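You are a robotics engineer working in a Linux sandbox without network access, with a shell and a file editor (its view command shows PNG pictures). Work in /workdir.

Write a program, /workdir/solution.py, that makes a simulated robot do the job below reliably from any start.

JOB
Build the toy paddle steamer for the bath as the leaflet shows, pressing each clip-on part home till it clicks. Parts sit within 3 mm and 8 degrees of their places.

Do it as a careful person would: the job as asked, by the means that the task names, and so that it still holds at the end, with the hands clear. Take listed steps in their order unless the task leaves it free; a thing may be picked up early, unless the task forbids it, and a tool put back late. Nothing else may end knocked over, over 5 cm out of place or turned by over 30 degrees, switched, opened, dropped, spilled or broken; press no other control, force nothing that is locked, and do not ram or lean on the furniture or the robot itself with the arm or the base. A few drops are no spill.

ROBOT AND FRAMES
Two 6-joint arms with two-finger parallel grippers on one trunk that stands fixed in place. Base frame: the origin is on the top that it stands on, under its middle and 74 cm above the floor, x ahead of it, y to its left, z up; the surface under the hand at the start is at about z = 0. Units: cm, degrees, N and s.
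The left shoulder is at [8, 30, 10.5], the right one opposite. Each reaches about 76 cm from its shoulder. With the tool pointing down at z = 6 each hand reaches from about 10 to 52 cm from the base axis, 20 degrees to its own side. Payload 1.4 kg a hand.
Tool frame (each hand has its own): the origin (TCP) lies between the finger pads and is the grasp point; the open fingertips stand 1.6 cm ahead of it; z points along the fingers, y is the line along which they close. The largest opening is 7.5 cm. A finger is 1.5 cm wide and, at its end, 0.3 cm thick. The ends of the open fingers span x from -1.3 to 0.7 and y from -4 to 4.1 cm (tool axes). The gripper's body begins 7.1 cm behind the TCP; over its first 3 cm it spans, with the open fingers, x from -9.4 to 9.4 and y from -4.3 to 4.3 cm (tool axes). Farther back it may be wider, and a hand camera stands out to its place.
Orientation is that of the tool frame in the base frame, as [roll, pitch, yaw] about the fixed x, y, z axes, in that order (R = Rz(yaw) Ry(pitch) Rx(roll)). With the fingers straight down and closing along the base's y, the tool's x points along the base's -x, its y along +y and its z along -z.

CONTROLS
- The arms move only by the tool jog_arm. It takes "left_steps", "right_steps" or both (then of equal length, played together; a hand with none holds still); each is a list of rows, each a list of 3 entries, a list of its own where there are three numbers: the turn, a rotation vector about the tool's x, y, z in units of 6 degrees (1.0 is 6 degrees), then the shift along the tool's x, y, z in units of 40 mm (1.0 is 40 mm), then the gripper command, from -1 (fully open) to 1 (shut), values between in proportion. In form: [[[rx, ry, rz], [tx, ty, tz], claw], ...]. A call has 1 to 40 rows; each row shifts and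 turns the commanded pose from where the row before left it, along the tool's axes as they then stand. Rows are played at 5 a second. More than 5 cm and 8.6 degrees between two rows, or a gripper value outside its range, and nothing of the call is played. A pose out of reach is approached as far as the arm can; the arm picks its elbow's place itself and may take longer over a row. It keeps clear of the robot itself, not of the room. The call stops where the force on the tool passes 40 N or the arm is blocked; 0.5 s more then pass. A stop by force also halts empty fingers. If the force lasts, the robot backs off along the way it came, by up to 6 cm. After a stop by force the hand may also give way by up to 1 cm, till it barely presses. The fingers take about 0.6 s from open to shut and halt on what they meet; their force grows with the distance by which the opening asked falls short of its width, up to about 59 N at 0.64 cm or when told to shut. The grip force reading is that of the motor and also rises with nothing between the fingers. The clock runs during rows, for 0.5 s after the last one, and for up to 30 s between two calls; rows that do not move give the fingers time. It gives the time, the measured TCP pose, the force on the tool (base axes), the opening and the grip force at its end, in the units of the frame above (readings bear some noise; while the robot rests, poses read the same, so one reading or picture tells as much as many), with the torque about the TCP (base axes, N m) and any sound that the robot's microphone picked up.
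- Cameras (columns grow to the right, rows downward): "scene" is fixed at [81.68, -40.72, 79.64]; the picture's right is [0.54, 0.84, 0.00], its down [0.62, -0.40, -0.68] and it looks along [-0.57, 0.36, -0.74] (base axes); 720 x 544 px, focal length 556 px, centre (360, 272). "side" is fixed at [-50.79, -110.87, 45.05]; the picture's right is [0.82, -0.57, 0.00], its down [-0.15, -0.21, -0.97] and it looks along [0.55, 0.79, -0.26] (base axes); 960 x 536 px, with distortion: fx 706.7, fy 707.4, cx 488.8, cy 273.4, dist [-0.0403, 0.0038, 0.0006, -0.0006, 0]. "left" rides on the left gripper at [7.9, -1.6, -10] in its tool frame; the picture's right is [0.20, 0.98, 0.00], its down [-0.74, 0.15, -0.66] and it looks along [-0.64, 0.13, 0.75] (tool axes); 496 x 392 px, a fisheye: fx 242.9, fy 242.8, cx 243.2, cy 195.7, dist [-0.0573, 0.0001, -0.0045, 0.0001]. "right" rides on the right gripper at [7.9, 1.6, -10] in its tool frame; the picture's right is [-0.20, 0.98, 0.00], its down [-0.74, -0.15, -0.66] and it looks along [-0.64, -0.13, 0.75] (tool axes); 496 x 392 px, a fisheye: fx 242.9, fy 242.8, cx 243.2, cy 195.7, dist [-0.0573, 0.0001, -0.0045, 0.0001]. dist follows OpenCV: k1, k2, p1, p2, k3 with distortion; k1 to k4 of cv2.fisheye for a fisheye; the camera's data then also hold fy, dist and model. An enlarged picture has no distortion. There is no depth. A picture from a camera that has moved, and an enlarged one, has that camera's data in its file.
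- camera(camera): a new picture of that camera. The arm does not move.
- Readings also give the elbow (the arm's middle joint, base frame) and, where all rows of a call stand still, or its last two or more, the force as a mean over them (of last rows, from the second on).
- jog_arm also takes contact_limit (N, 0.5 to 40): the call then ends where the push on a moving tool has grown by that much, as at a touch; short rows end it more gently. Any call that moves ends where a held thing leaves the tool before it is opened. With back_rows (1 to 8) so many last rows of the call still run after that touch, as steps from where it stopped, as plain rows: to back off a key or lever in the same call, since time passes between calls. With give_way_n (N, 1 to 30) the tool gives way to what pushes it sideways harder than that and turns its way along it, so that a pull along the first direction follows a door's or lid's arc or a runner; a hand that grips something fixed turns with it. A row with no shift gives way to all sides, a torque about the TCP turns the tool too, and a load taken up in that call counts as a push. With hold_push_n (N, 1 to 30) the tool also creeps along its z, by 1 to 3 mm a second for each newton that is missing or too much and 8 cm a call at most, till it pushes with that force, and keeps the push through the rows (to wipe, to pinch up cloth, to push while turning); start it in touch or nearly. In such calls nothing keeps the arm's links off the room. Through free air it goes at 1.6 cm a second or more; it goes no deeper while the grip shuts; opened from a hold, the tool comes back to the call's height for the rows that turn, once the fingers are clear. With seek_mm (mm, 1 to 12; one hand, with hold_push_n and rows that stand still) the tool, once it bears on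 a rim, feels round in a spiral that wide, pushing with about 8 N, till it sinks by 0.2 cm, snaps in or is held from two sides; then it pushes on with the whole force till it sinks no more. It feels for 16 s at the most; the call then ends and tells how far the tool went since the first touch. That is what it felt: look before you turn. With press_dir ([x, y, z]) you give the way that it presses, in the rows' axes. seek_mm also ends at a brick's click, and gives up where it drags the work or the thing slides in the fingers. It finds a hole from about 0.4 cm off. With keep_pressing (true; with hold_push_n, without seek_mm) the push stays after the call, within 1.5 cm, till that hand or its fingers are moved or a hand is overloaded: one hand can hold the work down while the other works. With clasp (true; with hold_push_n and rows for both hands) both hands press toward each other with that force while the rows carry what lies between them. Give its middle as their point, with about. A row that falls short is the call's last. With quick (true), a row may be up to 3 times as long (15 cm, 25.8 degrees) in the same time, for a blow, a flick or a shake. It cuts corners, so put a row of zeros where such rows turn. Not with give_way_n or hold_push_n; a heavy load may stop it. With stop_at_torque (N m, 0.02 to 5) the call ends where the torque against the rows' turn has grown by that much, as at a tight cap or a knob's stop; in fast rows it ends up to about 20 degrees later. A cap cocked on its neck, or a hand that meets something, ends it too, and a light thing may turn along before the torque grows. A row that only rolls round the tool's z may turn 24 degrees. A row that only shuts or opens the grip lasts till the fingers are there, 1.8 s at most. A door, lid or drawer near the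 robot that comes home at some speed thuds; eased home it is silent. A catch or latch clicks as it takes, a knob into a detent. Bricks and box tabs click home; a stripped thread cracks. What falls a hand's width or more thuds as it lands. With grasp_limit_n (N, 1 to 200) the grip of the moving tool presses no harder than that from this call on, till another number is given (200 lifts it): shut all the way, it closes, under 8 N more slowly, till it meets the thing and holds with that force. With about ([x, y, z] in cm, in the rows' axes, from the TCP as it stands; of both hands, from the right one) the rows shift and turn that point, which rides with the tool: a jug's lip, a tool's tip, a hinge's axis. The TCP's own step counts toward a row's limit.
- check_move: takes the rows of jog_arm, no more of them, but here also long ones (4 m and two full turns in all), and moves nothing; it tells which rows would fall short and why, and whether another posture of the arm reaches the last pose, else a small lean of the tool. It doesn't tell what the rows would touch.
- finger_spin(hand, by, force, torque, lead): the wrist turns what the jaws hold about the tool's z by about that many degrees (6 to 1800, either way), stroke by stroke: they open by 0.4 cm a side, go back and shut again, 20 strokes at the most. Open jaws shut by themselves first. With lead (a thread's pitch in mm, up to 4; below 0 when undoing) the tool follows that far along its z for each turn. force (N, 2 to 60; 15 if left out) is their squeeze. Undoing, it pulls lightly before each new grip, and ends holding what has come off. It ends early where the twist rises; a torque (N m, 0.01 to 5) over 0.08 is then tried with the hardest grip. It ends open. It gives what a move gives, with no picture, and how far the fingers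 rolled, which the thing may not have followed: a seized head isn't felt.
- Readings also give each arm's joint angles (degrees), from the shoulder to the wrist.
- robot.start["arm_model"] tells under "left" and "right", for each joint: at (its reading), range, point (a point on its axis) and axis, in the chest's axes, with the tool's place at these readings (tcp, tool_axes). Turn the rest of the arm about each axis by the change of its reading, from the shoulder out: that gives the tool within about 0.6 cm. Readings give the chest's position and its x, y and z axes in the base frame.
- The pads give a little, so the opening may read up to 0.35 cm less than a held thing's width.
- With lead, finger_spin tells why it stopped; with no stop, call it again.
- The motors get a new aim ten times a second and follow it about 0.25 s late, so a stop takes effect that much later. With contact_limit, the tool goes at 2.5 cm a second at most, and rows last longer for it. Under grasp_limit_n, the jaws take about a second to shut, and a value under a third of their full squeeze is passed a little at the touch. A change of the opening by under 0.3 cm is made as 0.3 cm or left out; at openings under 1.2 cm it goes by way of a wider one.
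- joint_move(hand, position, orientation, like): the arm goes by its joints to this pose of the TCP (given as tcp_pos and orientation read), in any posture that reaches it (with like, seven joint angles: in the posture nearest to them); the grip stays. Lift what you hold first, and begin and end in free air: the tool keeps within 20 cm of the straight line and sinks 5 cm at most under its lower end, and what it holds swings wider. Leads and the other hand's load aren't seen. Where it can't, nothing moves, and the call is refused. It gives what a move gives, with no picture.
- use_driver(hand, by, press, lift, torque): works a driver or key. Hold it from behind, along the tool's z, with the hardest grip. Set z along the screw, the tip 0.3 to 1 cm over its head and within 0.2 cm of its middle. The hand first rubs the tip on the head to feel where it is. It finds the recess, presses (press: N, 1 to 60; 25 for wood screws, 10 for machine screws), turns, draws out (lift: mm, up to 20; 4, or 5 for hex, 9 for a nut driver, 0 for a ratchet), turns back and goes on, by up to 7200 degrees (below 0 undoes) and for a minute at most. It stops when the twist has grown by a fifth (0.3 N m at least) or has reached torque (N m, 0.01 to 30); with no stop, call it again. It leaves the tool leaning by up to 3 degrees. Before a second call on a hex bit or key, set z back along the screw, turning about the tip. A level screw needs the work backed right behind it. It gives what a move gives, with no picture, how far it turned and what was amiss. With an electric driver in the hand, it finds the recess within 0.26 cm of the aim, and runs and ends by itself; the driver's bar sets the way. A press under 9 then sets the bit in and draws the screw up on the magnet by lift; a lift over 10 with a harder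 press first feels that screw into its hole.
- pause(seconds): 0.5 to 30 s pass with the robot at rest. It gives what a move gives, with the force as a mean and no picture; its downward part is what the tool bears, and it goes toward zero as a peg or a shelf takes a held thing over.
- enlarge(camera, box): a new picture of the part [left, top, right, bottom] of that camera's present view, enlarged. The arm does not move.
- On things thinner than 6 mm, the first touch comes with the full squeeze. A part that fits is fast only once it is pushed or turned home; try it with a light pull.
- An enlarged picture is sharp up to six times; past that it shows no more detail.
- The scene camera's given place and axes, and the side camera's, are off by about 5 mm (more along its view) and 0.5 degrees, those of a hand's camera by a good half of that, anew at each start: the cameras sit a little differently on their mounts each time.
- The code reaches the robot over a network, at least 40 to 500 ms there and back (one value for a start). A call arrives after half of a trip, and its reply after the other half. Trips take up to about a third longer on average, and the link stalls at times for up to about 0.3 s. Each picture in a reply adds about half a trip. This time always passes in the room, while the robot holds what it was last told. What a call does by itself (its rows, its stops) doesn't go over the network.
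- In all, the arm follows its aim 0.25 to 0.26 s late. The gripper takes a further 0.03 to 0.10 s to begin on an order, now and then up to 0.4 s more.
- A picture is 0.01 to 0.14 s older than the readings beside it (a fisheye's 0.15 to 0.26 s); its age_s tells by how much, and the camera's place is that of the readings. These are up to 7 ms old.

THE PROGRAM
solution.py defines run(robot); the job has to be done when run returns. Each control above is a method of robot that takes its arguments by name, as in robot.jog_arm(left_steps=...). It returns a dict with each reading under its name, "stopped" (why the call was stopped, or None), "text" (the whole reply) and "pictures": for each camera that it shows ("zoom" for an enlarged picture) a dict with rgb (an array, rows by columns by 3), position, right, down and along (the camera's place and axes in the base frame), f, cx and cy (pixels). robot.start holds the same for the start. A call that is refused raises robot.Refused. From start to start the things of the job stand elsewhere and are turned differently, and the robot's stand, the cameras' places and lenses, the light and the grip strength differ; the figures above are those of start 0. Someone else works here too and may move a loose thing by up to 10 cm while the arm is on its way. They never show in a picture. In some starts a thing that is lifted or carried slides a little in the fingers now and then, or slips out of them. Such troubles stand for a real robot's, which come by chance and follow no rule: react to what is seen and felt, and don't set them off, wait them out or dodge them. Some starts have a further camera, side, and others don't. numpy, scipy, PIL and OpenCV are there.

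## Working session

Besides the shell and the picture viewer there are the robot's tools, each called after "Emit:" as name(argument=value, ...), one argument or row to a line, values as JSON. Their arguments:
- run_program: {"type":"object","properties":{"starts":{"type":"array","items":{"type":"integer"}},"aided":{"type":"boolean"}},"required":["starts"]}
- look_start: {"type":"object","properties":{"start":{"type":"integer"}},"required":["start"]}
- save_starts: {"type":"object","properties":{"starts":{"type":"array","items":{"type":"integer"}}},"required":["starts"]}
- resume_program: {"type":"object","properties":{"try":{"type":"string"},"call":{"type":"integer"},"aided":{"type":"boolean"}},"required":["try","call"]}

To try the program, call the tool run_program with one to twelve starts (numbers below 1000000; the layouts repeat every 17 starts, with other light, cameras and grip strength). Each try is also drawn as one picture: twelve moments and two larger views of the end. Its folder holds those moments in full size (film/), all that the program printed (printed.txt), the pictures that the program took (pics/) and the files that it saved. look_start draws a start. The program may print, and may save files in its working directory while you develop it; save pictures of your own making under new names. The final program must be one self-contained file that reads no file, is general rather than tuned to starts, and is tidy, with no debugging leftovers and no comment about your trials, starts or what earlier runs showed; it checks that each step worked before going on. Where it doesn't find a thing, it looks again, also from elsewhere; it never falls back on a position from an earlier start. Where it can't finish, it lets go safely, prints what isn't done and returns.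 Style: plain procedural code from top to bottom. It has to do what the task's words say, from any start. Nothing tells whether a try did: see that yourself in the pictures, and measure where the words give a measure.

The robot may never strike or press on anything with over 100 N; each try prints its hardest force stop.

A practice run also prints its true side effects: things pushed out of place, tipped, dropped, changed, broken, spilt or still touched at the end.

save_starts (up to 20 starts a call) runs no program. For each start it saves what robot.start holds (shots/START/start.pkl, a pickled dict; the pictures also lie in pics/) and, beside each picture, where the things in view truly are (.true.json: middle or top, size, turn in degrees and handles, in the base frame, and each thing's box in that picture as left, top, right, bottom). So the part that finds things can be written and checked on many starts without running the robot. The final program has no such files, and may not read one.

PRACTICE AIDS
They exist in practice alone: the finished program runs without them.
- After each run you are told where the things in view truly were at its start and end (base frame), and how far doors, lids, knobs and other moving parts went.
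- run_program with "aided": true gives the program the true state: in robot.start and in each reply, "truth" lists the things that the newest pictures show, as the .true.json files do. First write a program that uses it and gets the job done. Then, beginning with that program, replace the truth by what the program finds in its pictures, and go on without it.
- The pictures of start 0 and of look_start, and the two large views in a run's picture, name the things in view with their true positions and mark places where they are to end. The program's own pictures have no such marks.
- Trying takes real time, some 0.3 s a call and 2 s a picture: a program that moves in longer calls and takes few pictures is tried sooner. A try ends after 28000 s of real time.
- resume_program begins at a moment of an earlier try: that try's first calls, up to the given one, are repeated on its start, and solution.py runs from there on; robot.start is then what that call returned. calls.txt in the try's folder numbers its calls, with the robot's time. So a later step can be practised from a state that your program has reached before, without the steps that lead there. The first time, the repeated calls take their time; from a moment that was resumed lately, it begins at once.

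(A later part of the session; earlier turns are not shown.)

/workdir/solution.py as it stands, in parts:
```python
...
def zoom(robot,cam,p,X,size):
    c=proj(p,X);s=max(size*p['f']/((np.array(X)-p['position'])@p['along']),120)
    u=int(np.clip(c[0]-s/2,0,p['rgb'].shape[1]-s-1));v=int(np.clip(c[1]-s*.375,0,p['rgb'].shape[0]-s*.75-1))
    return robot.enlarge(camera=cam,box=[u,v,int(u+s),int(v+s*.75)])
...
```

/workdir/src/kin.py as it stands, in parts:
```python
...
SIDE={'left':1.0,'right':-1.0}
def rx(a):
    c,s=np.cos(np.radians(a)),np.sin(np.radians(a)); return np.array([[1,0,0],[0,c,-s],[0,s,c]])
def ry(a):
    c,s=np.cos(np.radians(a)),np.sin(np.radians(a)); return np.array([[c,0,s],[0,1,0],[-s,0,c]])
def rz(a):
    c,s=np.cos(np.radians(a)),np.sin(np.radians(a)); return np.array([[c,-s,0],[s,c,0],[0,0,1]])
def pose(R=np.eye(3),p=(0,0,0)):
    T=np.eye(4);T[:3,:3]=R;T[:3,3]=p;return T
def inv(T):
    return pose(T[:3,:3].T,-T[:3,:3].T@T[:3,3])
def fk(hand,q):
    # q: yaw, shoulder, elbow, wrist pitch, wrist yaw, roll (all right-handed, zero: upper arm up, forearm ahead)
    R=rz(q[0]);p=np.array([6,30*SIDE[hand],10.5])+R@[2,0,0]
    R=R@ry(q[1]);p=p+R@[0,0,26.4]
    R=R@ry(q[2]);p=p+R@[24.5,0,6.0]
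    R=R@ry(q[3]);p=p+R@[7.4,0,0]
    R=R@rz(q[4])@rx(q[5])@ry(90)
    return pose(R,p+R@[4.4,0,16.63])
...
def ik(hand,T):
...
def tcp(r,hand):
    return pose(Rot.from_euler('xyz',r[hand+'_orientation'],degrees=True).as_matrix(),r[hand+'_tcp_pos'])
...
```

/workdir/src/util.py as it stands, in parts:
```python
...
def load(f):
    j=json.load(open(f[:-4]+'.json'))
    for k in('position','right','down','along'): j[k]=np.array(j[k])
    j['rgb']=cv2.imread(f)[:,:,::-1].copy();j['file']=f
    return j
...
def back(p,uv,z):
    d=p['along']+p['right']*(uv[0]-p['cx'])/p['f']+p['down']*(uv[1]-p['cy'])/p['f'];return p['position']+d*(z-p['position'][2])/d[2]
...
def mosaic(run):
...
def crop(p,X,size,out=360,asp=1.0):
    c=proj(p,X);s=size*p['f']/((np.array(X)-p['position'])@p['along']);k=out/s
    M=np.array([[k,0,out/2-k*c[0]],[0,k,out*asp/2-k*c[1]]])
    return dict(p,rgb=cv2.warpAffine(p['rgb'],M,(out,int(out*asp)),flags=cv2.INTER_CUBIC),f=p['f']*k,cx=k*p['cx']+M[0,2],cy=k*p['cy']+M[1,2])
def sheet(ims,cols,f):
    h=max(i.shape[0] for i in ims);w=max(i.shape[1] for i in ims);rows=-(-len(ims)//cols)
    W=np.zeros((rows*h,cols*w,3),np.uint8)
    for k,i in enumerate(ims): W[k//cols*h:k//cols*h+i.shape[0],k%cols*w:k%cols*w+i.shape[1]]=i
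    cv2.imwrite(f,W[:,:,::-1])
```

View /workdir/v/a.jpg

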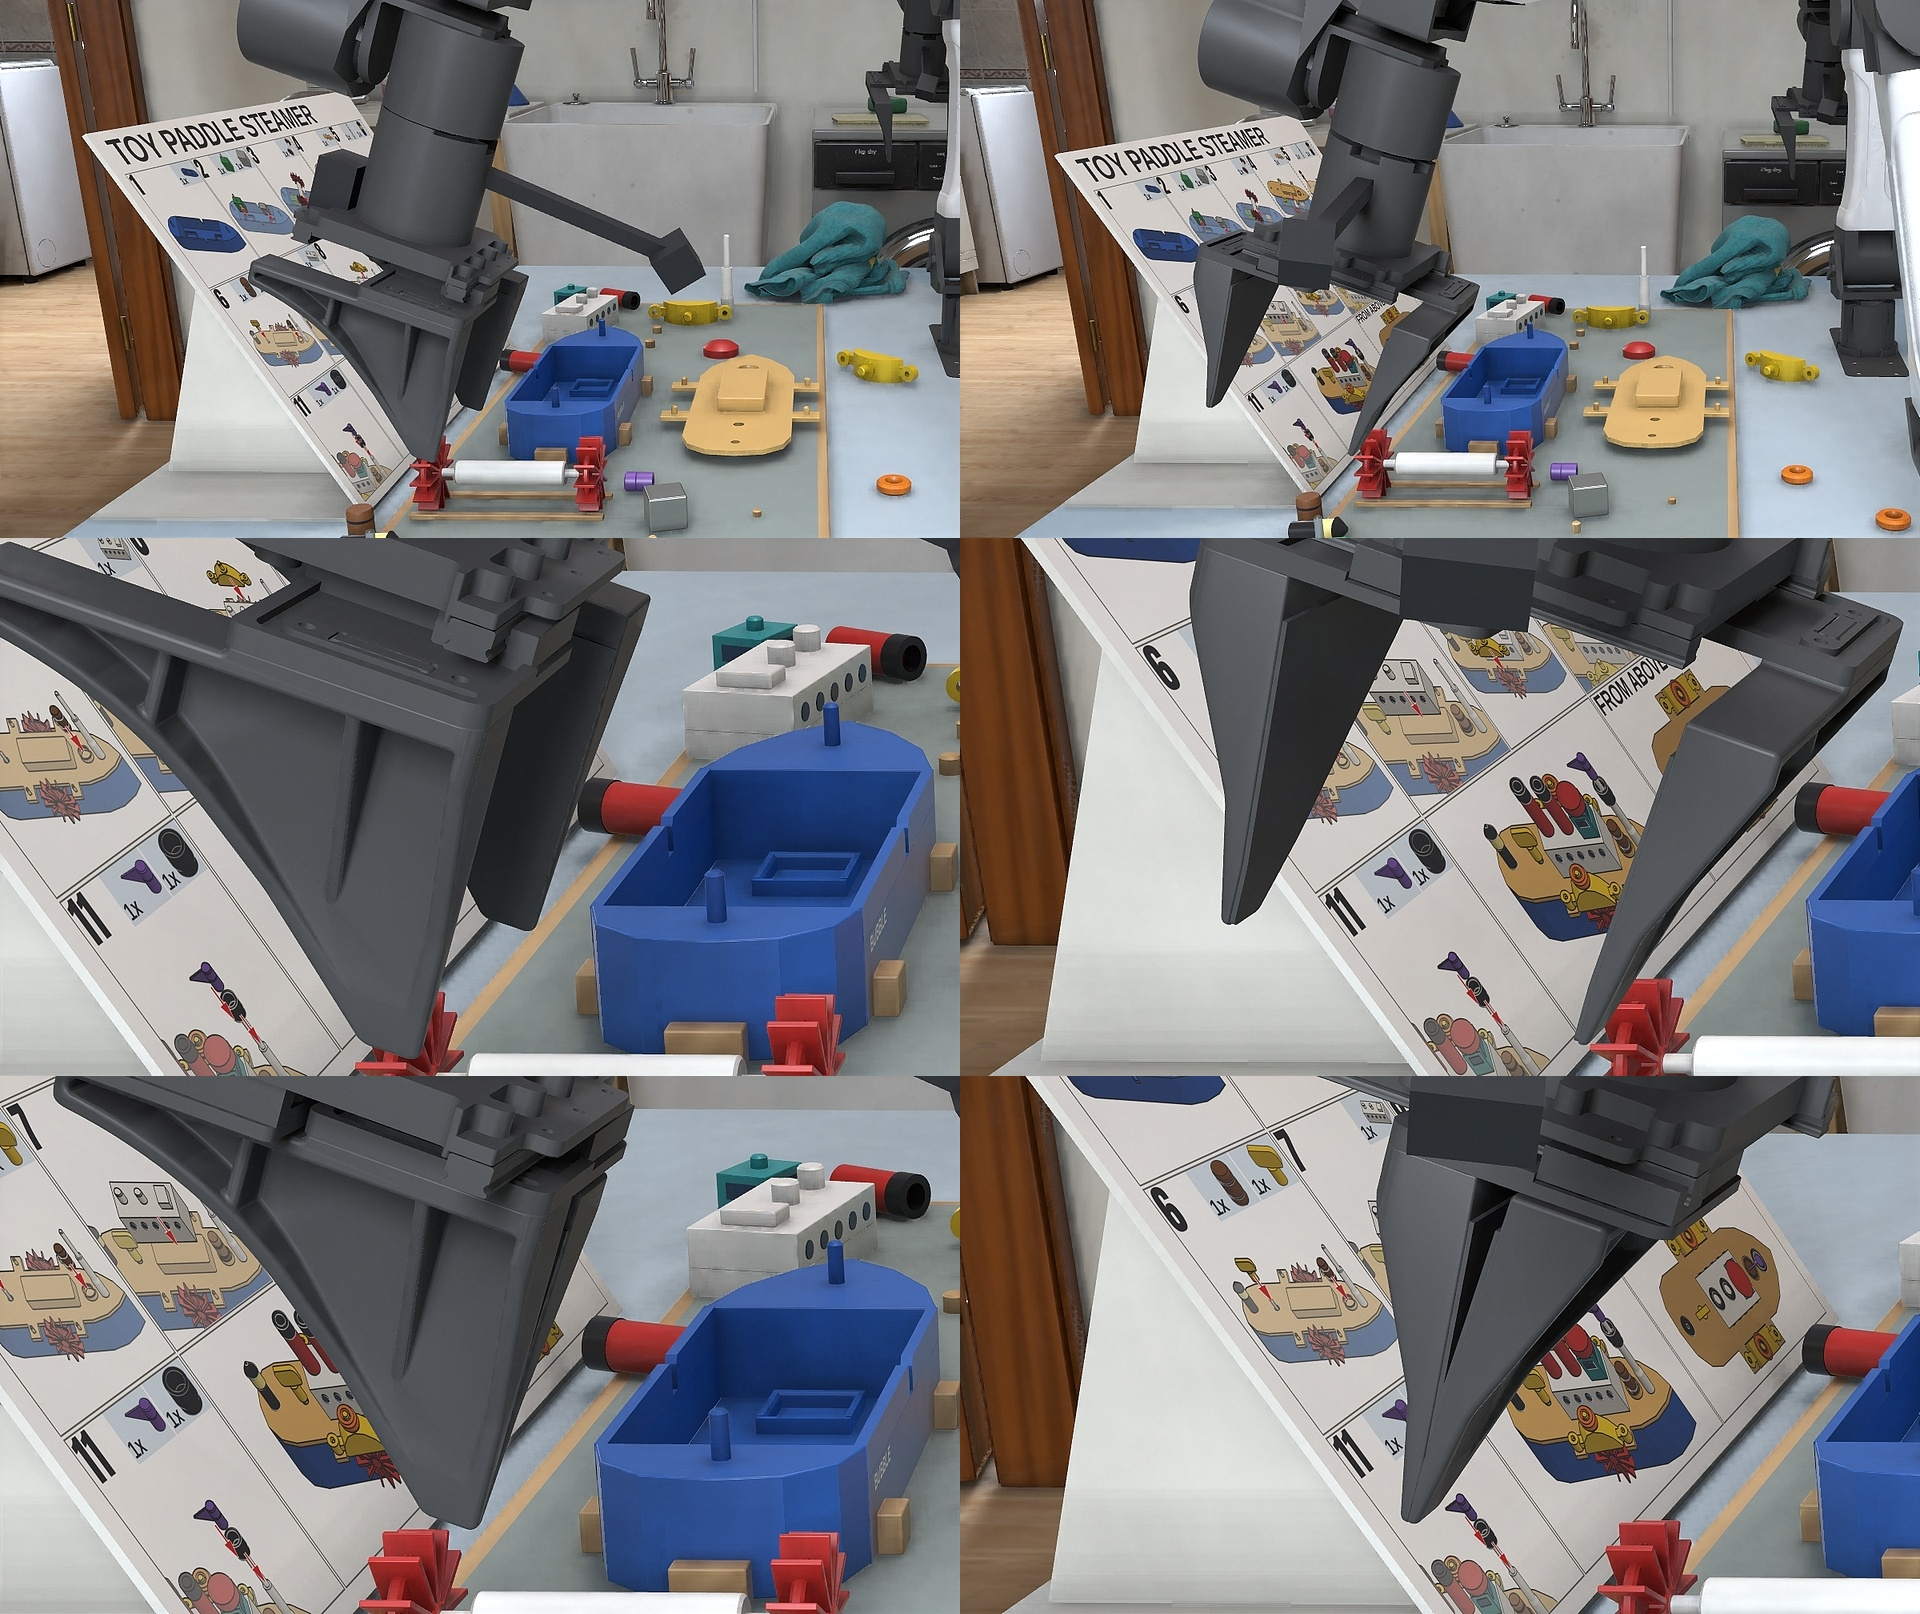

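View /workdir/v/b.jpg

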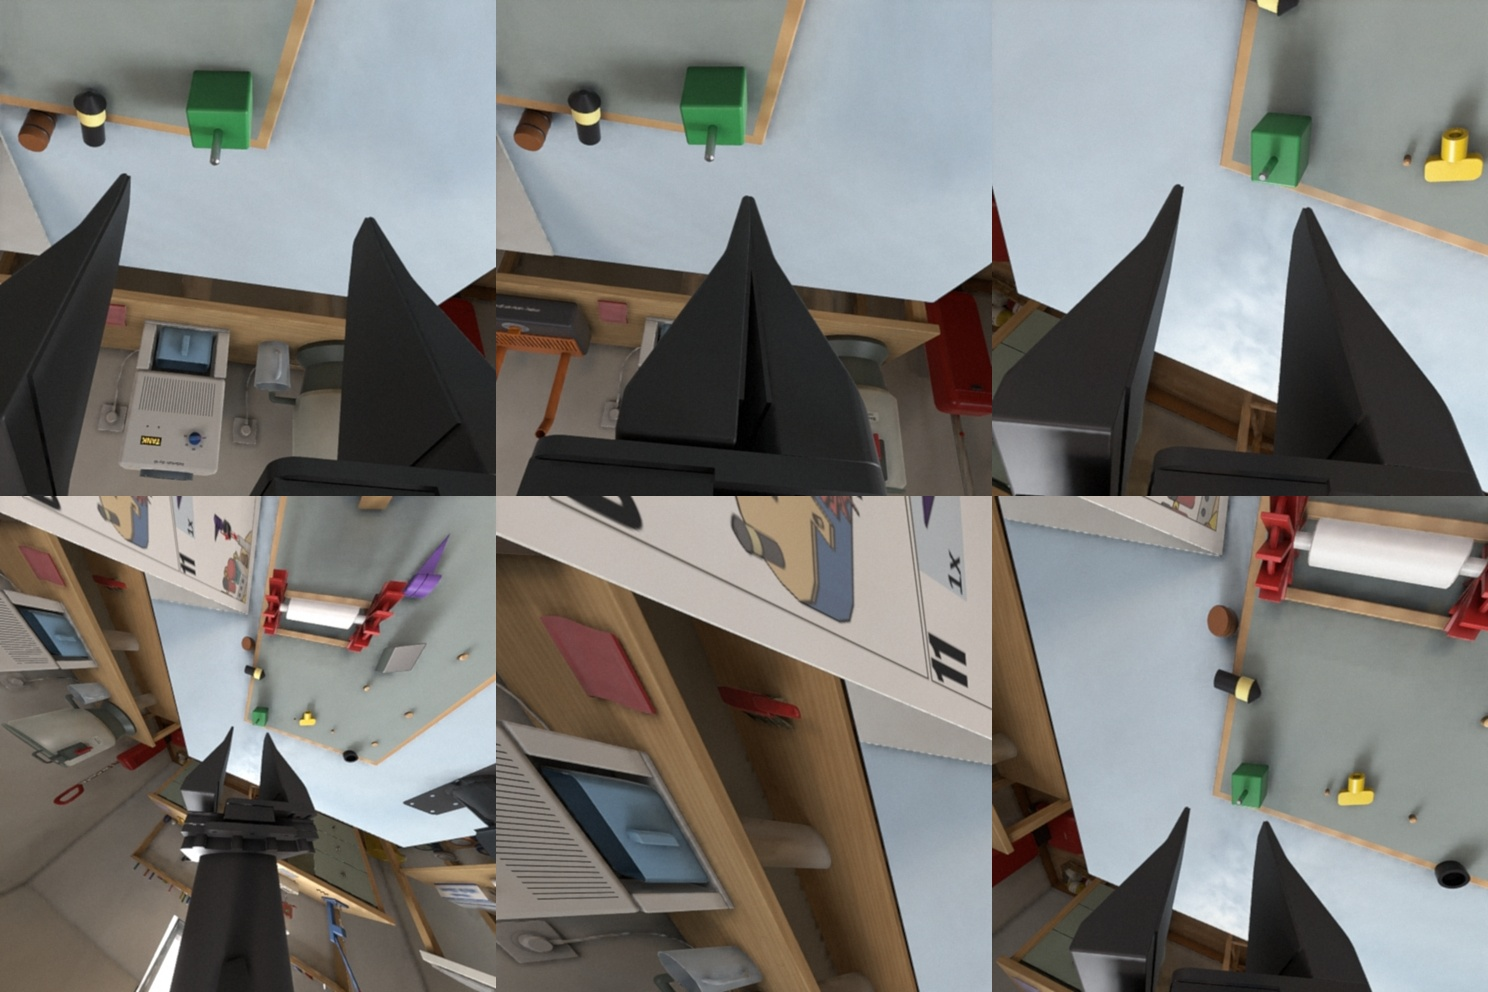

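```bash
cd /workdir
python3 - <<'E'
import sys;sys.path.insert(0,'src')
from util import *
def crops(names,size,f,cols=6,out=310):
    ims=[]
    for n in names:
        for s in(2,3,4,7):
            P=mosaic(f'runs/005_start{s}')
            for o in json.load(open(f'runs/005_start{s}/truth.json')):
                if o['name']==n: ims.append(crop(P,o['centre'],size,out)['rgb'])
    sheet(ims,cols,f)
crops(['paddle guard'],11.5,'v/a.jpg',4,460)
crops(['winding knob','wheelhouse','wheelhouse roof','lookout basket','cargo barrel','clockwork motor'],6.5,'v/b.jpg',8,245)
E
```

```text
(no output)
```

View /workdir/v/a.jpg

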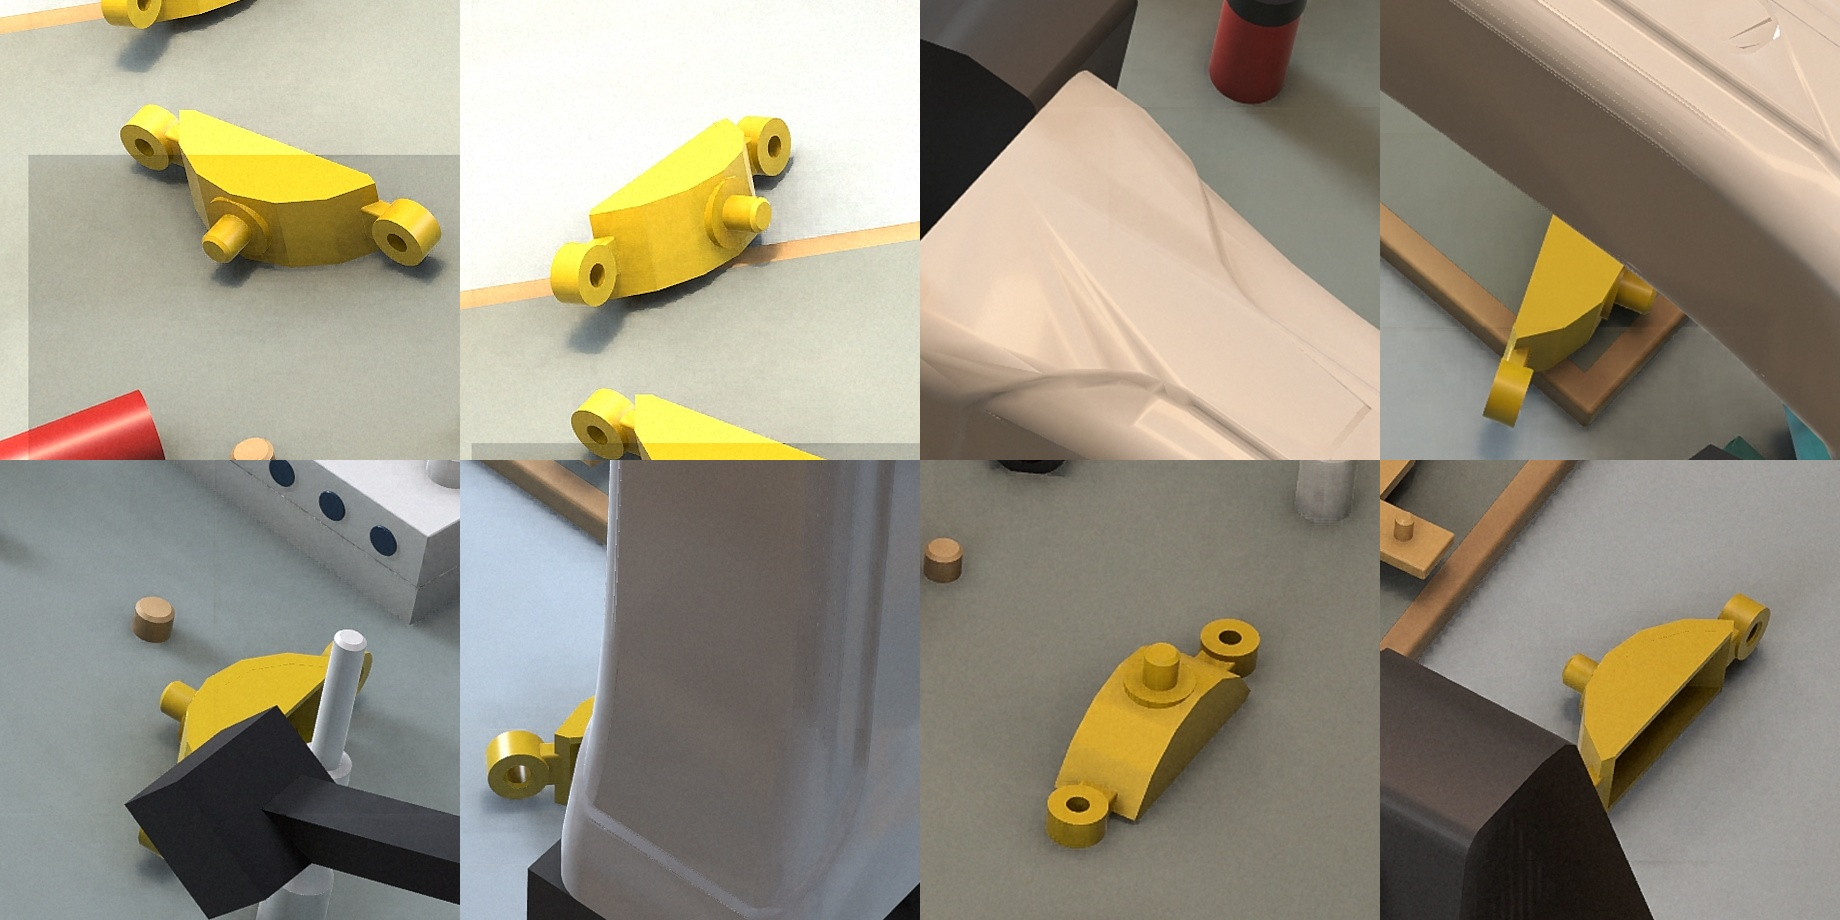

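View /workdir/v/b.jpg

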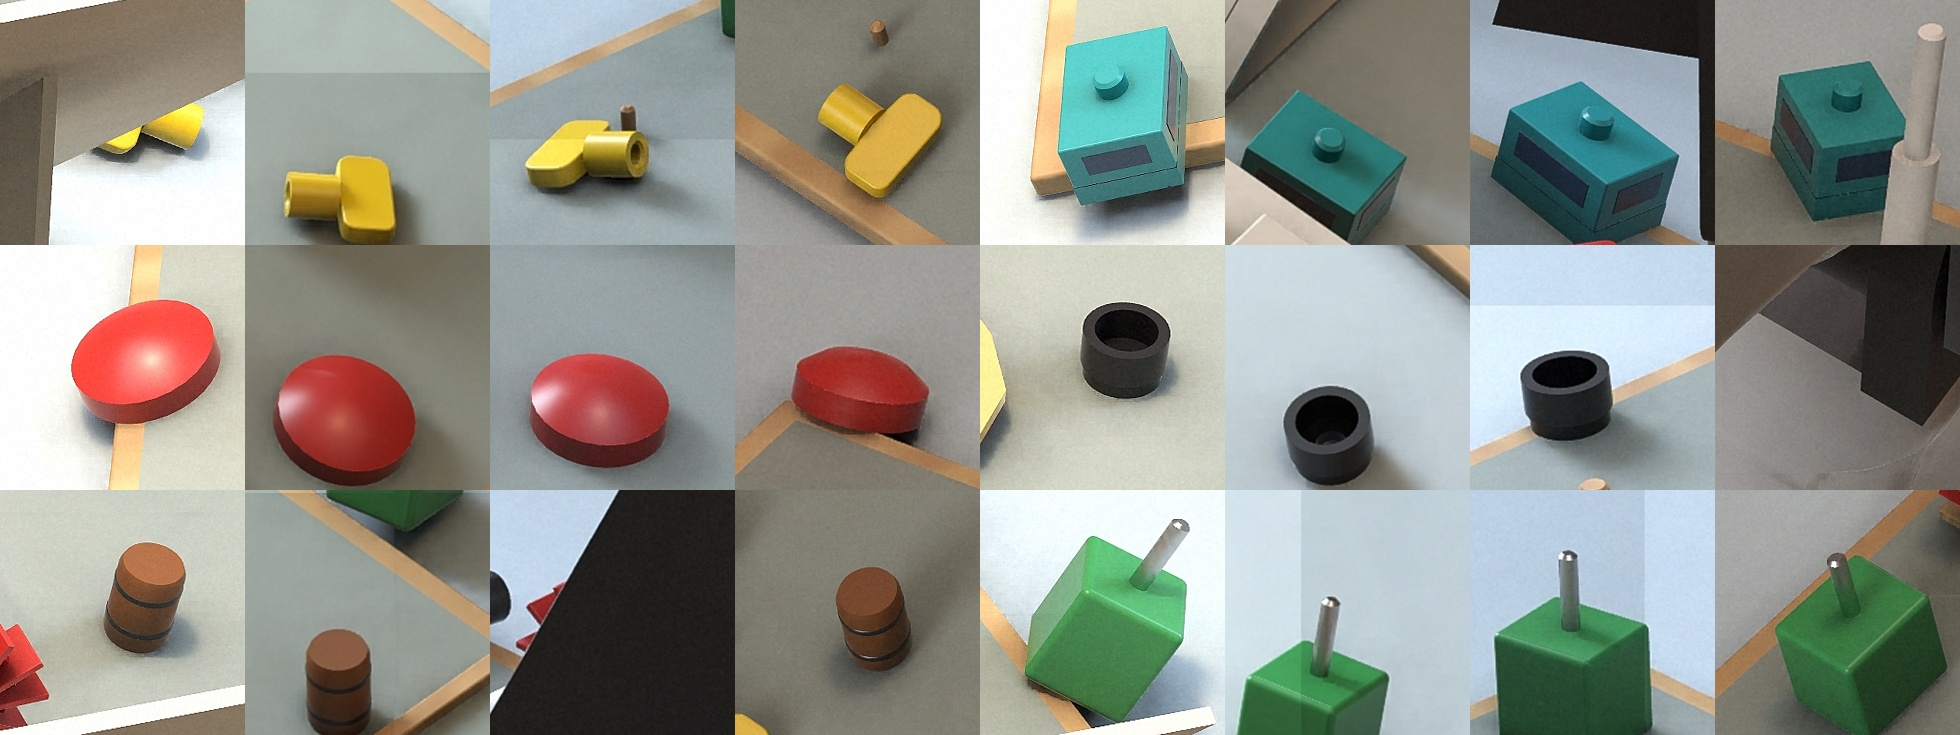

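```bash
cd /workdir; cat >> src/kin.py <<'E'
QLO=np.array([-140,-85,-85,-85,-85,-115.]);QHI=np.array([140,115,82,85,85,115.])
def ok(q): return q is not None and (q>QLO).all() and (q<QHI).all()
CAM={h:pose(np.array([[.2*s,.98,0],[-.74,.15*s,-.66],[-.64,.13*s,.75]]).T,(7.9,-1.6*s,-10)) for h,s in SIDE.items()}
def toolR(az,tilt,roll):
    return rz(az)@ry(90-tilt)@rx(roll)@ry(90)
E
cat > solution.py <<'E'
import numpy as np, time, os, sys, json, pickle
sys.path.insert(0,'/workdir/src')
from kin import *
from util import proj,back
import cv2
np.set_printoptions(precision=2,suppress=True)
LOG=[]
def jm(robot,h,T):
    return robot.joint_move(hand=h,position=T[:3,3].tolist(),orientation=Rot.from_matrix(T[:3,:3]).as_euler('xyz',degrees=True).tolist())
def hz(robot,h,r,X,half,tag):
    C=tcp(r,h)@CAM[h];d=(inv(C)@np.r_[X,1])[:3];th=np.arccos(d[2]/np.linalg.norm(d));u=d[:2]/np.linalg.norm(d[:2])*th*(1-.0573*th*th)*242.9+[243.2,195.7]
    b=[int(max(u[0]-half,0)),int(max(u[1]-half,0)),int(min(u[0]+half,496)),int(min(u[1]+half,392))]
    z=robot.enlarge(camera=h,box=b);LOG.append(dict(tag=tag,hand=h,X=X,r={k:v for k,v in r.items() if k!='pictures'},pic=z['pictures']['zoom']))
def view(h,X,roll,zmin=12.5,extra=0,dirx=-.3):
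    for tilt in range(0,50,3):
        az=np.degrees(np.arctan2(X[1]-30*SIDE[h],X[0]-6));R=toolR(az,tilt+extra,roll)
        v=R@[dirx,0,1];T=pose(R,(0,0,0));c=(T@CAM[h])[:3,3]
        k=(zmin+c[2]-X[2])/-v[2];T[:3,3]=np.array(X)-k*v-c
        pts=(T@np.array([[0,0,1.6,1],[-9.4,4,-7,1],[-9.4,-4,-7,1],[9.4,0,-10,1],[0,4,1.6,1],[0,-4,1.6,1],[-10,0,-17,1]]).T).T
        if ok(ik(h,T)) and (pts[:,0]<49+.6*pts[:,2]).all() and pts[:,2].min()>10.3 and np.hypot(T[0,3]-6,T[1,3]-30*SIDE[h])>15 and T[0,3]>14: return T
def find(p,lo,hi,z):
    hsv=cv2.cvtColor(p['rgb'],cv2.COLOR_RGB2HSV);m=cv2.inRange(hsv,lo,hi);n,l,st,c=cv2.connectedComponentsWithStats(m)
    o=[(st[i,4],back(p,c[i],z)) for i in range(1,n)];o=[x for x in o if 15<x[1][0]<56 and -30<x[1][1]<45]
    return max(o,key=lambda x:x[0])[1] if o else None
def run(robot):
    r=robot.start;truth=r['truth'];rng=np.random.default_rng(int(r['left_tcp_pos'][2]*100))
    park={h:fk(h,[SIDE[h]*60,-10,0,70,0,0]) for h in SIDE}
    for h in SIDE: jm(robot,h,park[h])
    p=robot.camera(camera='scene')['pictures']['scene'];LOG.append(dict(tag='scene',pic=p,truth=truth))
    hull=find(p,(105,130,50),(118,255,255),3.5);flag=find(p,(125,80,50),(145,255,255),1.5);hull[0]=43.4;print(hull,flag)
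    hull[1]=round((hull[1]-1+7.5)/5)*5-7.5
    todo=[(o['name'],np.array(o['centre'])) for o in truth]+[('mast',np.array([32,hull[1]-32.5,5.5]))]+([('flag',flag)] if flag is not None else [])+[('lantern',np.array([47,hull[1]+35,1.5]))]
    for h in SIDE:
        for g in(-1,0,1,-1):
            r=robot.jog_arm(**{h+'_steps':[[[0,0,0],[0,0,0],g]]*4});hz(robot,h,r,(tcp(r,h)@[0,0,0,1])[:3],100,'fingers')
        for roll in(-60,50):
          for n,X in sorted(todo,key=lambda t:t[1][1]):
            if (X[1]>hull[1]+8)!=(h=='left'): continue
            for ro in(roll,roll/2,0):
                T=view(h,X,ro)
                if T is not None: break
            if T is None: print('no view',n);continue
            try: r=jm(robot,h,T)
            except robot.Refused: print('ref',n);continue
            r=robot.pause(seconds=.5)
            hz(robot,h,r,X,{'boat deck':130,'paddle shaft':80,'boat cabin':65,'paddle guard':60,'mast':70,'lantern':110}.get(n,42),n)
        for k in range(22):
            X=hull+[0,rng.uniform(-5,5),0];T=view(h,X,rng.uniform(-100,100),rng.uniform(12.5,18),rng.uniform(0,20),rng.uniform(-.5,0))
            if T is None: continue
            try: r=jm(robot,h,T)
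            except robot.Refused: print('ref',n);continue
            r=robot.pause(seconds=.5);hz(robot,h,r,hull,125,'hull')
        jm(robot,h,park[h])
    pickle.dump(LOG,open('log.pkl','wb'))
E
```

```text
(no output)
```

Emit:
run_program(
  starts=[0,1,4,7,10,12],
  aided=true,
)

```text
start 0: the program ran to its end; ended at 224 s after 252 calls; force stops 0; side effects: none; picture: runs/007_start0/film.png
truly, at the start (base frame, cm): ballast weight middle [45.0, 27.9, 2.1], turned 72.0 degrees; clockwork motor middle [39.2, 23.4, 3.6], turned 88.0 degrees; paddle shaft middle [38.4, 13.4, 3.5], turned -90.0 degrees; boat deck middle [16.9, -7.8, 1.9], turned -97.0 degrees; life ring middle [15.2, 23.1, 0.4], turned 155.0 degrees; life ring middle [19.9, 8.4, 1.3], turned 30.0 degrees; cargo barrel middle [38.0, 33.7, 0.8], turned 1.0 degrees; lookout basket middle [10.6, 14.1, 0.8], turned -42.0 degrees; winding knob middle [34.3, 22.8, 1.5], turned 138.0 degrees; boat cabin middle [40.0, -31.1, 2.9], turned -90.0 degrees; paddle guard middle [26.4, -29.5, 2.4], turned -90.0 degrees; boat funnel middle [43.5, -23.3, 1.9], turned 44.0 degrees; paddle guard middle [20.5, -36.0, 2.1], turned 71.0 degrees; boat funnel middle [45.8, -36.0, 1.8], turned -117.0 degrees; wheelhouse middle [24.9, -49.4, 1.3], turned 92.0 degrees; wheelhouse roof middle [31.4, -46.8, 1.4], turned -131.0 degrees
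truly, at the end (base frame, cm): ballast weight middle [45.0, 27.9, 2.1], turned 72.0 degrees; clockwork motor middle [39.2, 23.4, 3.6], turned 88.0 degrees; paddle shaft middle [38.4, 13.4, 3.5], turned -90.0 degrees; boat deck middle [16.9, -7.8, 1.9], turned -97.0 degrees; life ring middle [15.2, 23.1, 0.4], turned 155.0 degrees; life ring middle [19.9, 8.4, 1.3], turned 30.0 degrees; cargo barrel middle [38.0, 33.7, 0.8], turned 1.0 degrees; lookout basket middle [10.6, 14.1, 0.8], turned -42.0 degrees; winding knob middle [34.3, 22.8, 1.5], turned 138.0 degrees; boat cabin middle [40.0, -31.1, 2.9], turned -90.0 degrees; paddle guard middle [26.4, -29.5, 2.4], turned -90.0 degrees; boat funnel middle [43.5, -23.3, 1.9], turned 44.0 degrees; paddle guard middle [20.5, -36.0, 2.1], turned 71.0 degrees; boat funnel middle [45.8, -36.0, 1.8], turned -117.0 degrees; wheelhouse middle [24.9, -49.4, 1.3], turned 92.0 degrees; wheelhouse roof middle [31.4, -46.8, 1.4], turned -131.0 degrees
[43.4 -6.6  3.5] [28.67 14.84  1.5 ]
no view lookout basket
no view life ring
no view lookout basket
no view life ring

start 1: the program ran to its end; ended at 268 s after 267 calls; force stops 0; side effects: none; picture: runs/007_start1/film.png
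truly, at the start (base frame, cm): ballast weight middle [53.1, 30.9, 1.6], turned 6.0 degrees; clockwork motor middle [45.8, 34.0, 3.2], turned -34.0 degrees; paddle shaft middle [36.5, 11.6, 3.5], turned 64.0 degrees; boat deck middle [28.6, -7.5, 2.5], turned -90.0 degrees; life ring middle [24.3, 10.4, 1.3], turned 78.0 degrees; life ring middle [23.7, 34.9, 0.4], turned 81.0 degrees; cargo barrel middle [45.7, 24.6, 2.2], turned -96.0 degrees; lookout basket middle [29.3, 26.6, 1.7], turned 14.0 degrees; winding knob middle [38.7, 25.1, 1.5], turned -37.0 degrees; boat cabin middle [47.4, -30.0, 2.9], turned -90.0 degrees; paddle guard middle [32.1, -31.6, 2.1], turned -136.0 degrees; boat funnel middle [40.8, -23.1, 1.9], turned 90.0 degrees; paddle guard middle [16.1, -12.7, 1.2], turned -92.0 degrees; boat funnel middle [48.3, -50.5, 1.0], turned 79.0 degrees; wheelhouse middle [42.3, -47.0, 2.1], turned 29.0 degrees; wheelhouse roof middle [31.2, -24.0, 1.7], turned 91.0 degrees
truly, at the end (base frame, cm): ballast weight middle [53.1, 30.9, 1.6], turned 6.0 degrees; clockwork motor middle [45.8, 34.0, 3.2], turned -34.0 degrees; paddle shaft middle [36.5, 11.6, 3.5], turned 64.0 degrees; boat deck middle [28.6, -7.5, 2.5], turned -90.0 degrees; life ring middle [24.3, 10.4, 1.3], turned 78.0 degrees; life ring middle [23.7, 34.9, 0.4], turned 81.0 degrees; cargo barrel middle [45.7, 24.6, 2.2], turned -96.0 degrees; lookout basket middle [29.3, 26.6, 1.7], turned 14.0 degrees; winding knob middle [38.7, 25.1, 1.5], turned -37.0 degrees; boat cabin middle [47.4, -30.0, 2.9], turned -90.0 degrees; paddle guard middle [32.1, -31.6, 2.1], turned -136.0 degrees; boat funnel middle [40.8, -23.1, 1.9], turned 90.0 degrees; paddle guard middle [16.1, -12.7, 1.2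], turned -92.0 degrees; boat funnel middle [48.3, -50.5, 1.0], turned 79.0 degrees; wheelhouse middle [42.3, -47.0, 2.1], turned 29.0 degrees; wheelhouse roof middle [31.2, -24.0, 1.7], turned 91.0 degrees
[43.4 -6.5  3.5] [44.38  4.12  1.5 ]

start 4: the program ran to its end; ended at 238 s after 258 calls; force stops 0; side effects: none; picture: runs/007_start4/film.png
truly, at the start (base frame, cm): ballast weight middle [32.5, 15.8, 2.1], turned 106.0 degrees; clockwork motor middle [47.3, 28.6, 3.6], turned 102.0 degrees; paddle shaft middle [43.4, 13.4, 3.5], turned -90.0 degrees; boat deck middle [28.6, -7.5, 2.5], turned -90.0 degrees; life ring middle [16.5, 7.7, 0.4], turned 96.0 degrees; life ring middle [10.0, 16.0, 0.4], turned 135.0 degrees; cargo barrel middle [52.5, 17.4, 1.3], turned -107.0 degrees; lookout basket middle [27.3, 31.3, 1.7], turned 3.0 degrees; winding knob middle [38.3, 26.5, 1.5], turned -157.0 degrees; boat cabin middle [47.6, -33.1, 2.9], turned 79.0 degrees; paddle guard middle [36.3, -36.2, 2.1], turned 179.0 degrees; boat funnel middle [50.0, -18.0, 1.9], turned 164.0 degrees; paddle guard middle [17.1, -19.4, 1.2], turned 140.0 degrees; boat funnel middle [45.2, -43.7, 1.9], turned -33.0 degrees; wheelhouse middle [50.6, -42.6, 2.4], turned 161.0 degrees; wheelhouse roof middle [31.9, -24.6, 1.7], turned 23.0 degrees
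truly, at the end (base frame, cm): ballast weight middle [32.5, 15.8, 2.1], turned 106.0 degrees; clockwork motor middle [42.5, 25.4, 3.6], turned 107.0 degrees; paddle shaft middle [43.4, 13.4, 3.5], turned -90.0 degrees; boat deck middle [28.6, -7.5, 2.5], turned -90.0 degrees; life ring middle [16.5, 7.7, 0.4], turned 96.0 degrees; life ring middle [10.0, 16.0, 0.4], turned 135.0 degrees; cargo barrel middle [52.5, 17.4, 1.3], turned -107.0 degrees; lookout basket middle [27.3, 31.3, 1.7], turned 3.0 degrees; winding knob middle [38.3, 26.5, 1.5], turned -157.0 degrees; boat cabin middle [47.6, -33.1, 2.9], turned 79.0 degrees; paddle guard middle [36.3, -36.2, 2.1], turned 179.0 degrees; boat funnel middle [50.2, -17.4, 1.9], turned 75.0 degrees; paddle guard middle [17.1, -19.4, 1.2], turned 140.0 degrees; boat funnel middle [45.5, -43.4, 1.9], turned 54.0 degrees; wheelhouse middle [50.6, -42.6, 2.4], turned 161.0 degrees; wheelhouse roof middle [31.9, -24.6, 1.7], turned 23.0 degrees
[ 43.4  -11.65   3.5 ] [55.18  0.36  1.5 ]
no view life ring
no view life ring

start 7: the program ran to its end; ended at 218 s after 255 calls; force stops 0; side effects: none; picture: runs/007_start7/film.png
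truly, at the start (base frame, cm): ballast weight middle [53.9, 38.0, 1.3], turned -56.0 degrees; clockwork motor middle [47.4, 26.0, 3.6], turned -90.0 degrees; paddle shaft middle [43.4, 18.4, 3.5], turned -90.0 degrees; boat deck middle [28.6, -2.5, 2.5], turned -90.0 degrees; life ring middle [28.8, 26.9, 1.3], turned -35.0 degrees; life ring middle [29.2, 41.8, 0.4], turned -105.0 degrees; cargo barrel middle [36.8, 29.6, 2.2], turned 142.0 degrees; lookout basket middle [14.4, 16.1, 0.8], turned -161.0 degrees; winding knob middle [38.2, 34.9, 1.5], turned -87.0 degrees; boat cabin middle [47.4, -25.0, 2.9], turned -90.0 degrees; paddle guard middle [31.4, -24.5, 2.4], turned -90.0 degrees; boat funnel middle [42.0, -24.9, 1.9], turned -80.0 degrees; paddle guard middle [16.2, -4.9, 1.2], turned 85.0 degrees; boat funnel middle [40.6, -34.5, 1.9], turned 22.0 degrees; wheelhouse middle [36.7, -40.4, 2.4], turned 48.0 degrees; wheelhouse roof middle [49.8, -42.3, 1.3], turned 49.0 degrees
truly, at the end (base frame, cm): ballast weight middle [53.9, 38.0, 1.3], turned -56.0 degrees; clockwork motor middle [47.4, 26.0, 3.6], turned -90.0 degrees; paddle shaft middle [43.4, 18.4, 3.5], turned -90.0 degrees; boat deck middle [28.6, -2.5, 2.5], turned -90.0 degrees; life ring middle [28.8, 26.9, 1.3], turned -35.0 degrees; life ring middle [29.2, 41.8, 0.4], turned -105.0 degrees; cargo barrel middle [36.8, 29.6, 2.2], turned 142.0 degrees; lookout basket middle [14.4, 16.1, 0.8], turned -161.0 degrees; winding knob middle [38.2, 34.9, 1.5], turned -87.0 degrees; boat cabin middle [47.4, -25.0, 2.9], turned -90.0 degrees; paddle guard middle [31.4, -24.5, 2.4], turned -90.0 degrees; boat funnel middle [42.0, -24.9, 1.9], turned -80.0 degrees; paddle guard middle [16.2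, -4.9, 1.2], turned 85.0 degrees; boat funnel middle [40.6, -34.5, 1.9], turned 22.0 degrees; wheelhouse middle [36.7, -40.4, 2.4], turned 48.0 degrees; wheelhouse roof middle [49.8, -42.3, 1.3], turned 49.0 degrees
[43.4  -2.17  3.5 ] None

start 10: the program ran to its end; ended at 279 s after 261 calls; force stops 0; side effects: none; picture: runs/007_start10/film.png
truly, at the start (base frame, cm): ballast weight middle [44.2, 15.1, 2.1], turned -4.0 degrees; clockwork motor middle [50.1, 11.6, 3.6], turned 95.0 degrees; paddle shaft middle [43.4, 3.4, 3.5], turned -90.0 degrees; boat deck middle [27.3, -11.9, 2.5], turned 83.0 degrees; life ring middle [20.0, 4.0, 0.4], turned 92.0 degrees; life ring middle [13.0, 6.2, 0.4], turned 142.0 degrees; cargo barrel middle [43.1, 19.2, 2.2], turned 82.0 degrees; lookout basket middle [19.9, 10.4, 1.1], turned 89.0 degrees; winding knob middle [37.5, 20.6, 1.5], turned 176.0 degrees; boat cabin middle [46.7, -41.1, 2.9], turned -121.0 degrees; paddle guard middle [34.0, -40.9, 2.1], turned 124.0 degrees; boat funnel middle [50.0, -27.2, 1.9], turned 166.0 degrees; paddle guard middle [17.1, -40.3, 1.2], turned 109.0 degrees; boat funnel middle [34.1, -57.7, 1.0], turned -84.0 degrees; wheelhouse middle [45.2, -57.3, 2.1], turned -138.0 degrees; wheelhouse roof middle [49.5, -50.5, 1.7], turned -92.0 degrees
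truly, at the end (base frame, cm): ballast weight middle [44.2, 15.1, 2.1], turned -4.0 degrees; clockwork motor middle [50.1, 11.6, 3.6], turned 95.0 degrees; paddle shaft middle [43.4, 3.4, 3.5], turned -90.0 degrees; boat deck middle [27.3, -11.9, 2.5], turned 83.0 degrees; life ring middle [20.0, 4.0, 0.4], turned 92.0 degrees; life ring middle [13.0, 6.2, 0.4], turned 142.0 degrees; cargo barrel middle [43.1, 19.2, 2.2], turned 82.0 degrees; lookout basket middle [19.9, 10.4, 1.1], turned 89.0 degrees; winding knob middle [37.5, 20.6, 1.5], turned 176.0 degrees; boat cabin middle [46.7, -41.1, 2.9], turned -121.0 degrees; paddle guard middle [34.0, -40.9, 2.1], turned 124.0 degrees; boat funnel middle [50.0, -27.2, 1.9], turned 166.0 degrees; paddle guard middle [17.1, -40.3, 1.2], turned 109.0 degrees; boat funnel middle [34.1, -57.7, 1.0], turned -84.0 degrees; wheelhouse middle [45.2, -57.3, 2.1], turned -138.0 degrees; wheelhouse roof middle [49.5, -50.5, 1.7], turned -92.0 degrees
[43.4  -4.21  3.5 ] [37.92 10.86  1.5 ]

start 12: the program ran to its end; ended at 224 s after 255 calls; force stops 0; side effects: none; picture: runs/007_start12/film.png
truly, at the start (base frame, cm): ballast weight middle [38.5, 43.2, 1.7], turned -149.0 degrees; clockwork motor middle [53.3, 30.3, 3.2], turned 139.0 degrees; paddle shaft middle [43.4, 23.4, 3.5], turned -90.0 degrees; boat deck middle [23.4, 7.6, 2.1], turned -6.0 degrees; life ring middle [20.0, 29.0, 0.4], turned -150.0 degrees; cargo barrel middle [34.5, 40.9, 2.2], turned 167.0 degrees; lookout basket middle [14.2, 19.9, 0.8], turned 7.0 degrees; winding knob middle [44.7, 31.5, 1.5], turned -117.0 degrees; boat cabin middle [49.9, -22.3, 2.9], turned -2.0 degrees; paddle guard middle [31.4, -19.5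, 2.4], turned -90.0 degrees; boat funnel middle [39.2, -13.8, 1.9], turned 134.0 degrees; paddle guard middle [20.2, -18.8, 1.8], turned 43.0 degrees; boat funnel middle [35.6, -19.6, 1.9], turned 131.0 degrees; wheelhouse middle [41.1, -37.0, 2.1], turned -173.0 degrees; wheelhouse roof middle [48.4, -28.6, 1.7], turned -83.0 degrees; boat mast middle [32.4, -30.5, 5.5], turned -90.0 degrees
truly, at the end (base frame, cm): ballast weight middle [38.5, 43.2, 1.7], turned -149.0 degrees; clockwork motor middle [53.3, 30.3, 3.2], turned 139.0 degrees; paddle shaft middle [43.4, 23.4, 3.5], turned -90.0 degrees; boat deck middle [23.4, 7.6, 2.1], turned -6.0 degrees; life ring middle [20.0, 29.0, 0.4], turned -150.0 degrees; cargo barrel middle [34.5, 40.9, 2.2], turned 167.0 degrees; lookout basket middle [14.2, 19.9, 0.8], turned 7.0 degrees; winding knob middle [44.7, 31.5, 1.5], turned -117.0 degrees; boat cabin middle [49.9, -22.3, 2.9], turned -2.0 degrees; paddle guard middle [31.4, -19.5, 2.4], turned -90.0 degrees; boat funnel middle [39.2, -13.8, 1.9], turned 134.0 degrees; paddle guard middle [20.2, -18.8, 1.8], turned 43.0 degrees; boat funnel middle [35.6, -19.6, 1.9], turned 131.0 degrees; wheelhouse middle [41.1, -37.0, 2.1], turned -173.0 degrees; wheelhouse roof middle [48.4, -28.6, 1.7], turned -83.0 degrees; boat mast middle [32.4, -30.5, 5.5], turned -90.0 degrees
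[43.4   1.95  3.5 ] None
no view lookout basket
```

```bash
cd /workdir
python3 - <<'E'
import sys,pickle;sys.path.insert(0,'src')
from util import *
L={s:pickle.load(open(f'runs/007_start{s}/log.pkl','rb')) for s in(0,1,4,7,10,12)}
def g(tag,ss,n=9): return [e['pic']['rgb'] for s in ss for e in [e for e in L[s] if e['tag']==tag][:n]]
sheet(g('paddle shaft',(0,1))+g('hull',(0,),2)+g('boat deck',(1,))+g('flag',(0,))+g('boat cabin',(0,)),4,'v/a.jpg')
P=mosaic('runs/005_start7');P2=mosaic('runs/005_start2');P3=mosaic('runs/005_start3')
sheet([crop(P,(43.4,18.4,3.5),15,620)['rgb'],crop(P3,(35.8,14.9,3.5),15,620)['rgb'],crop(P2,(31,-51,5.5),12,620)['rgb']],3,'v/b.jpg')
E
```

```text
(no output)
```

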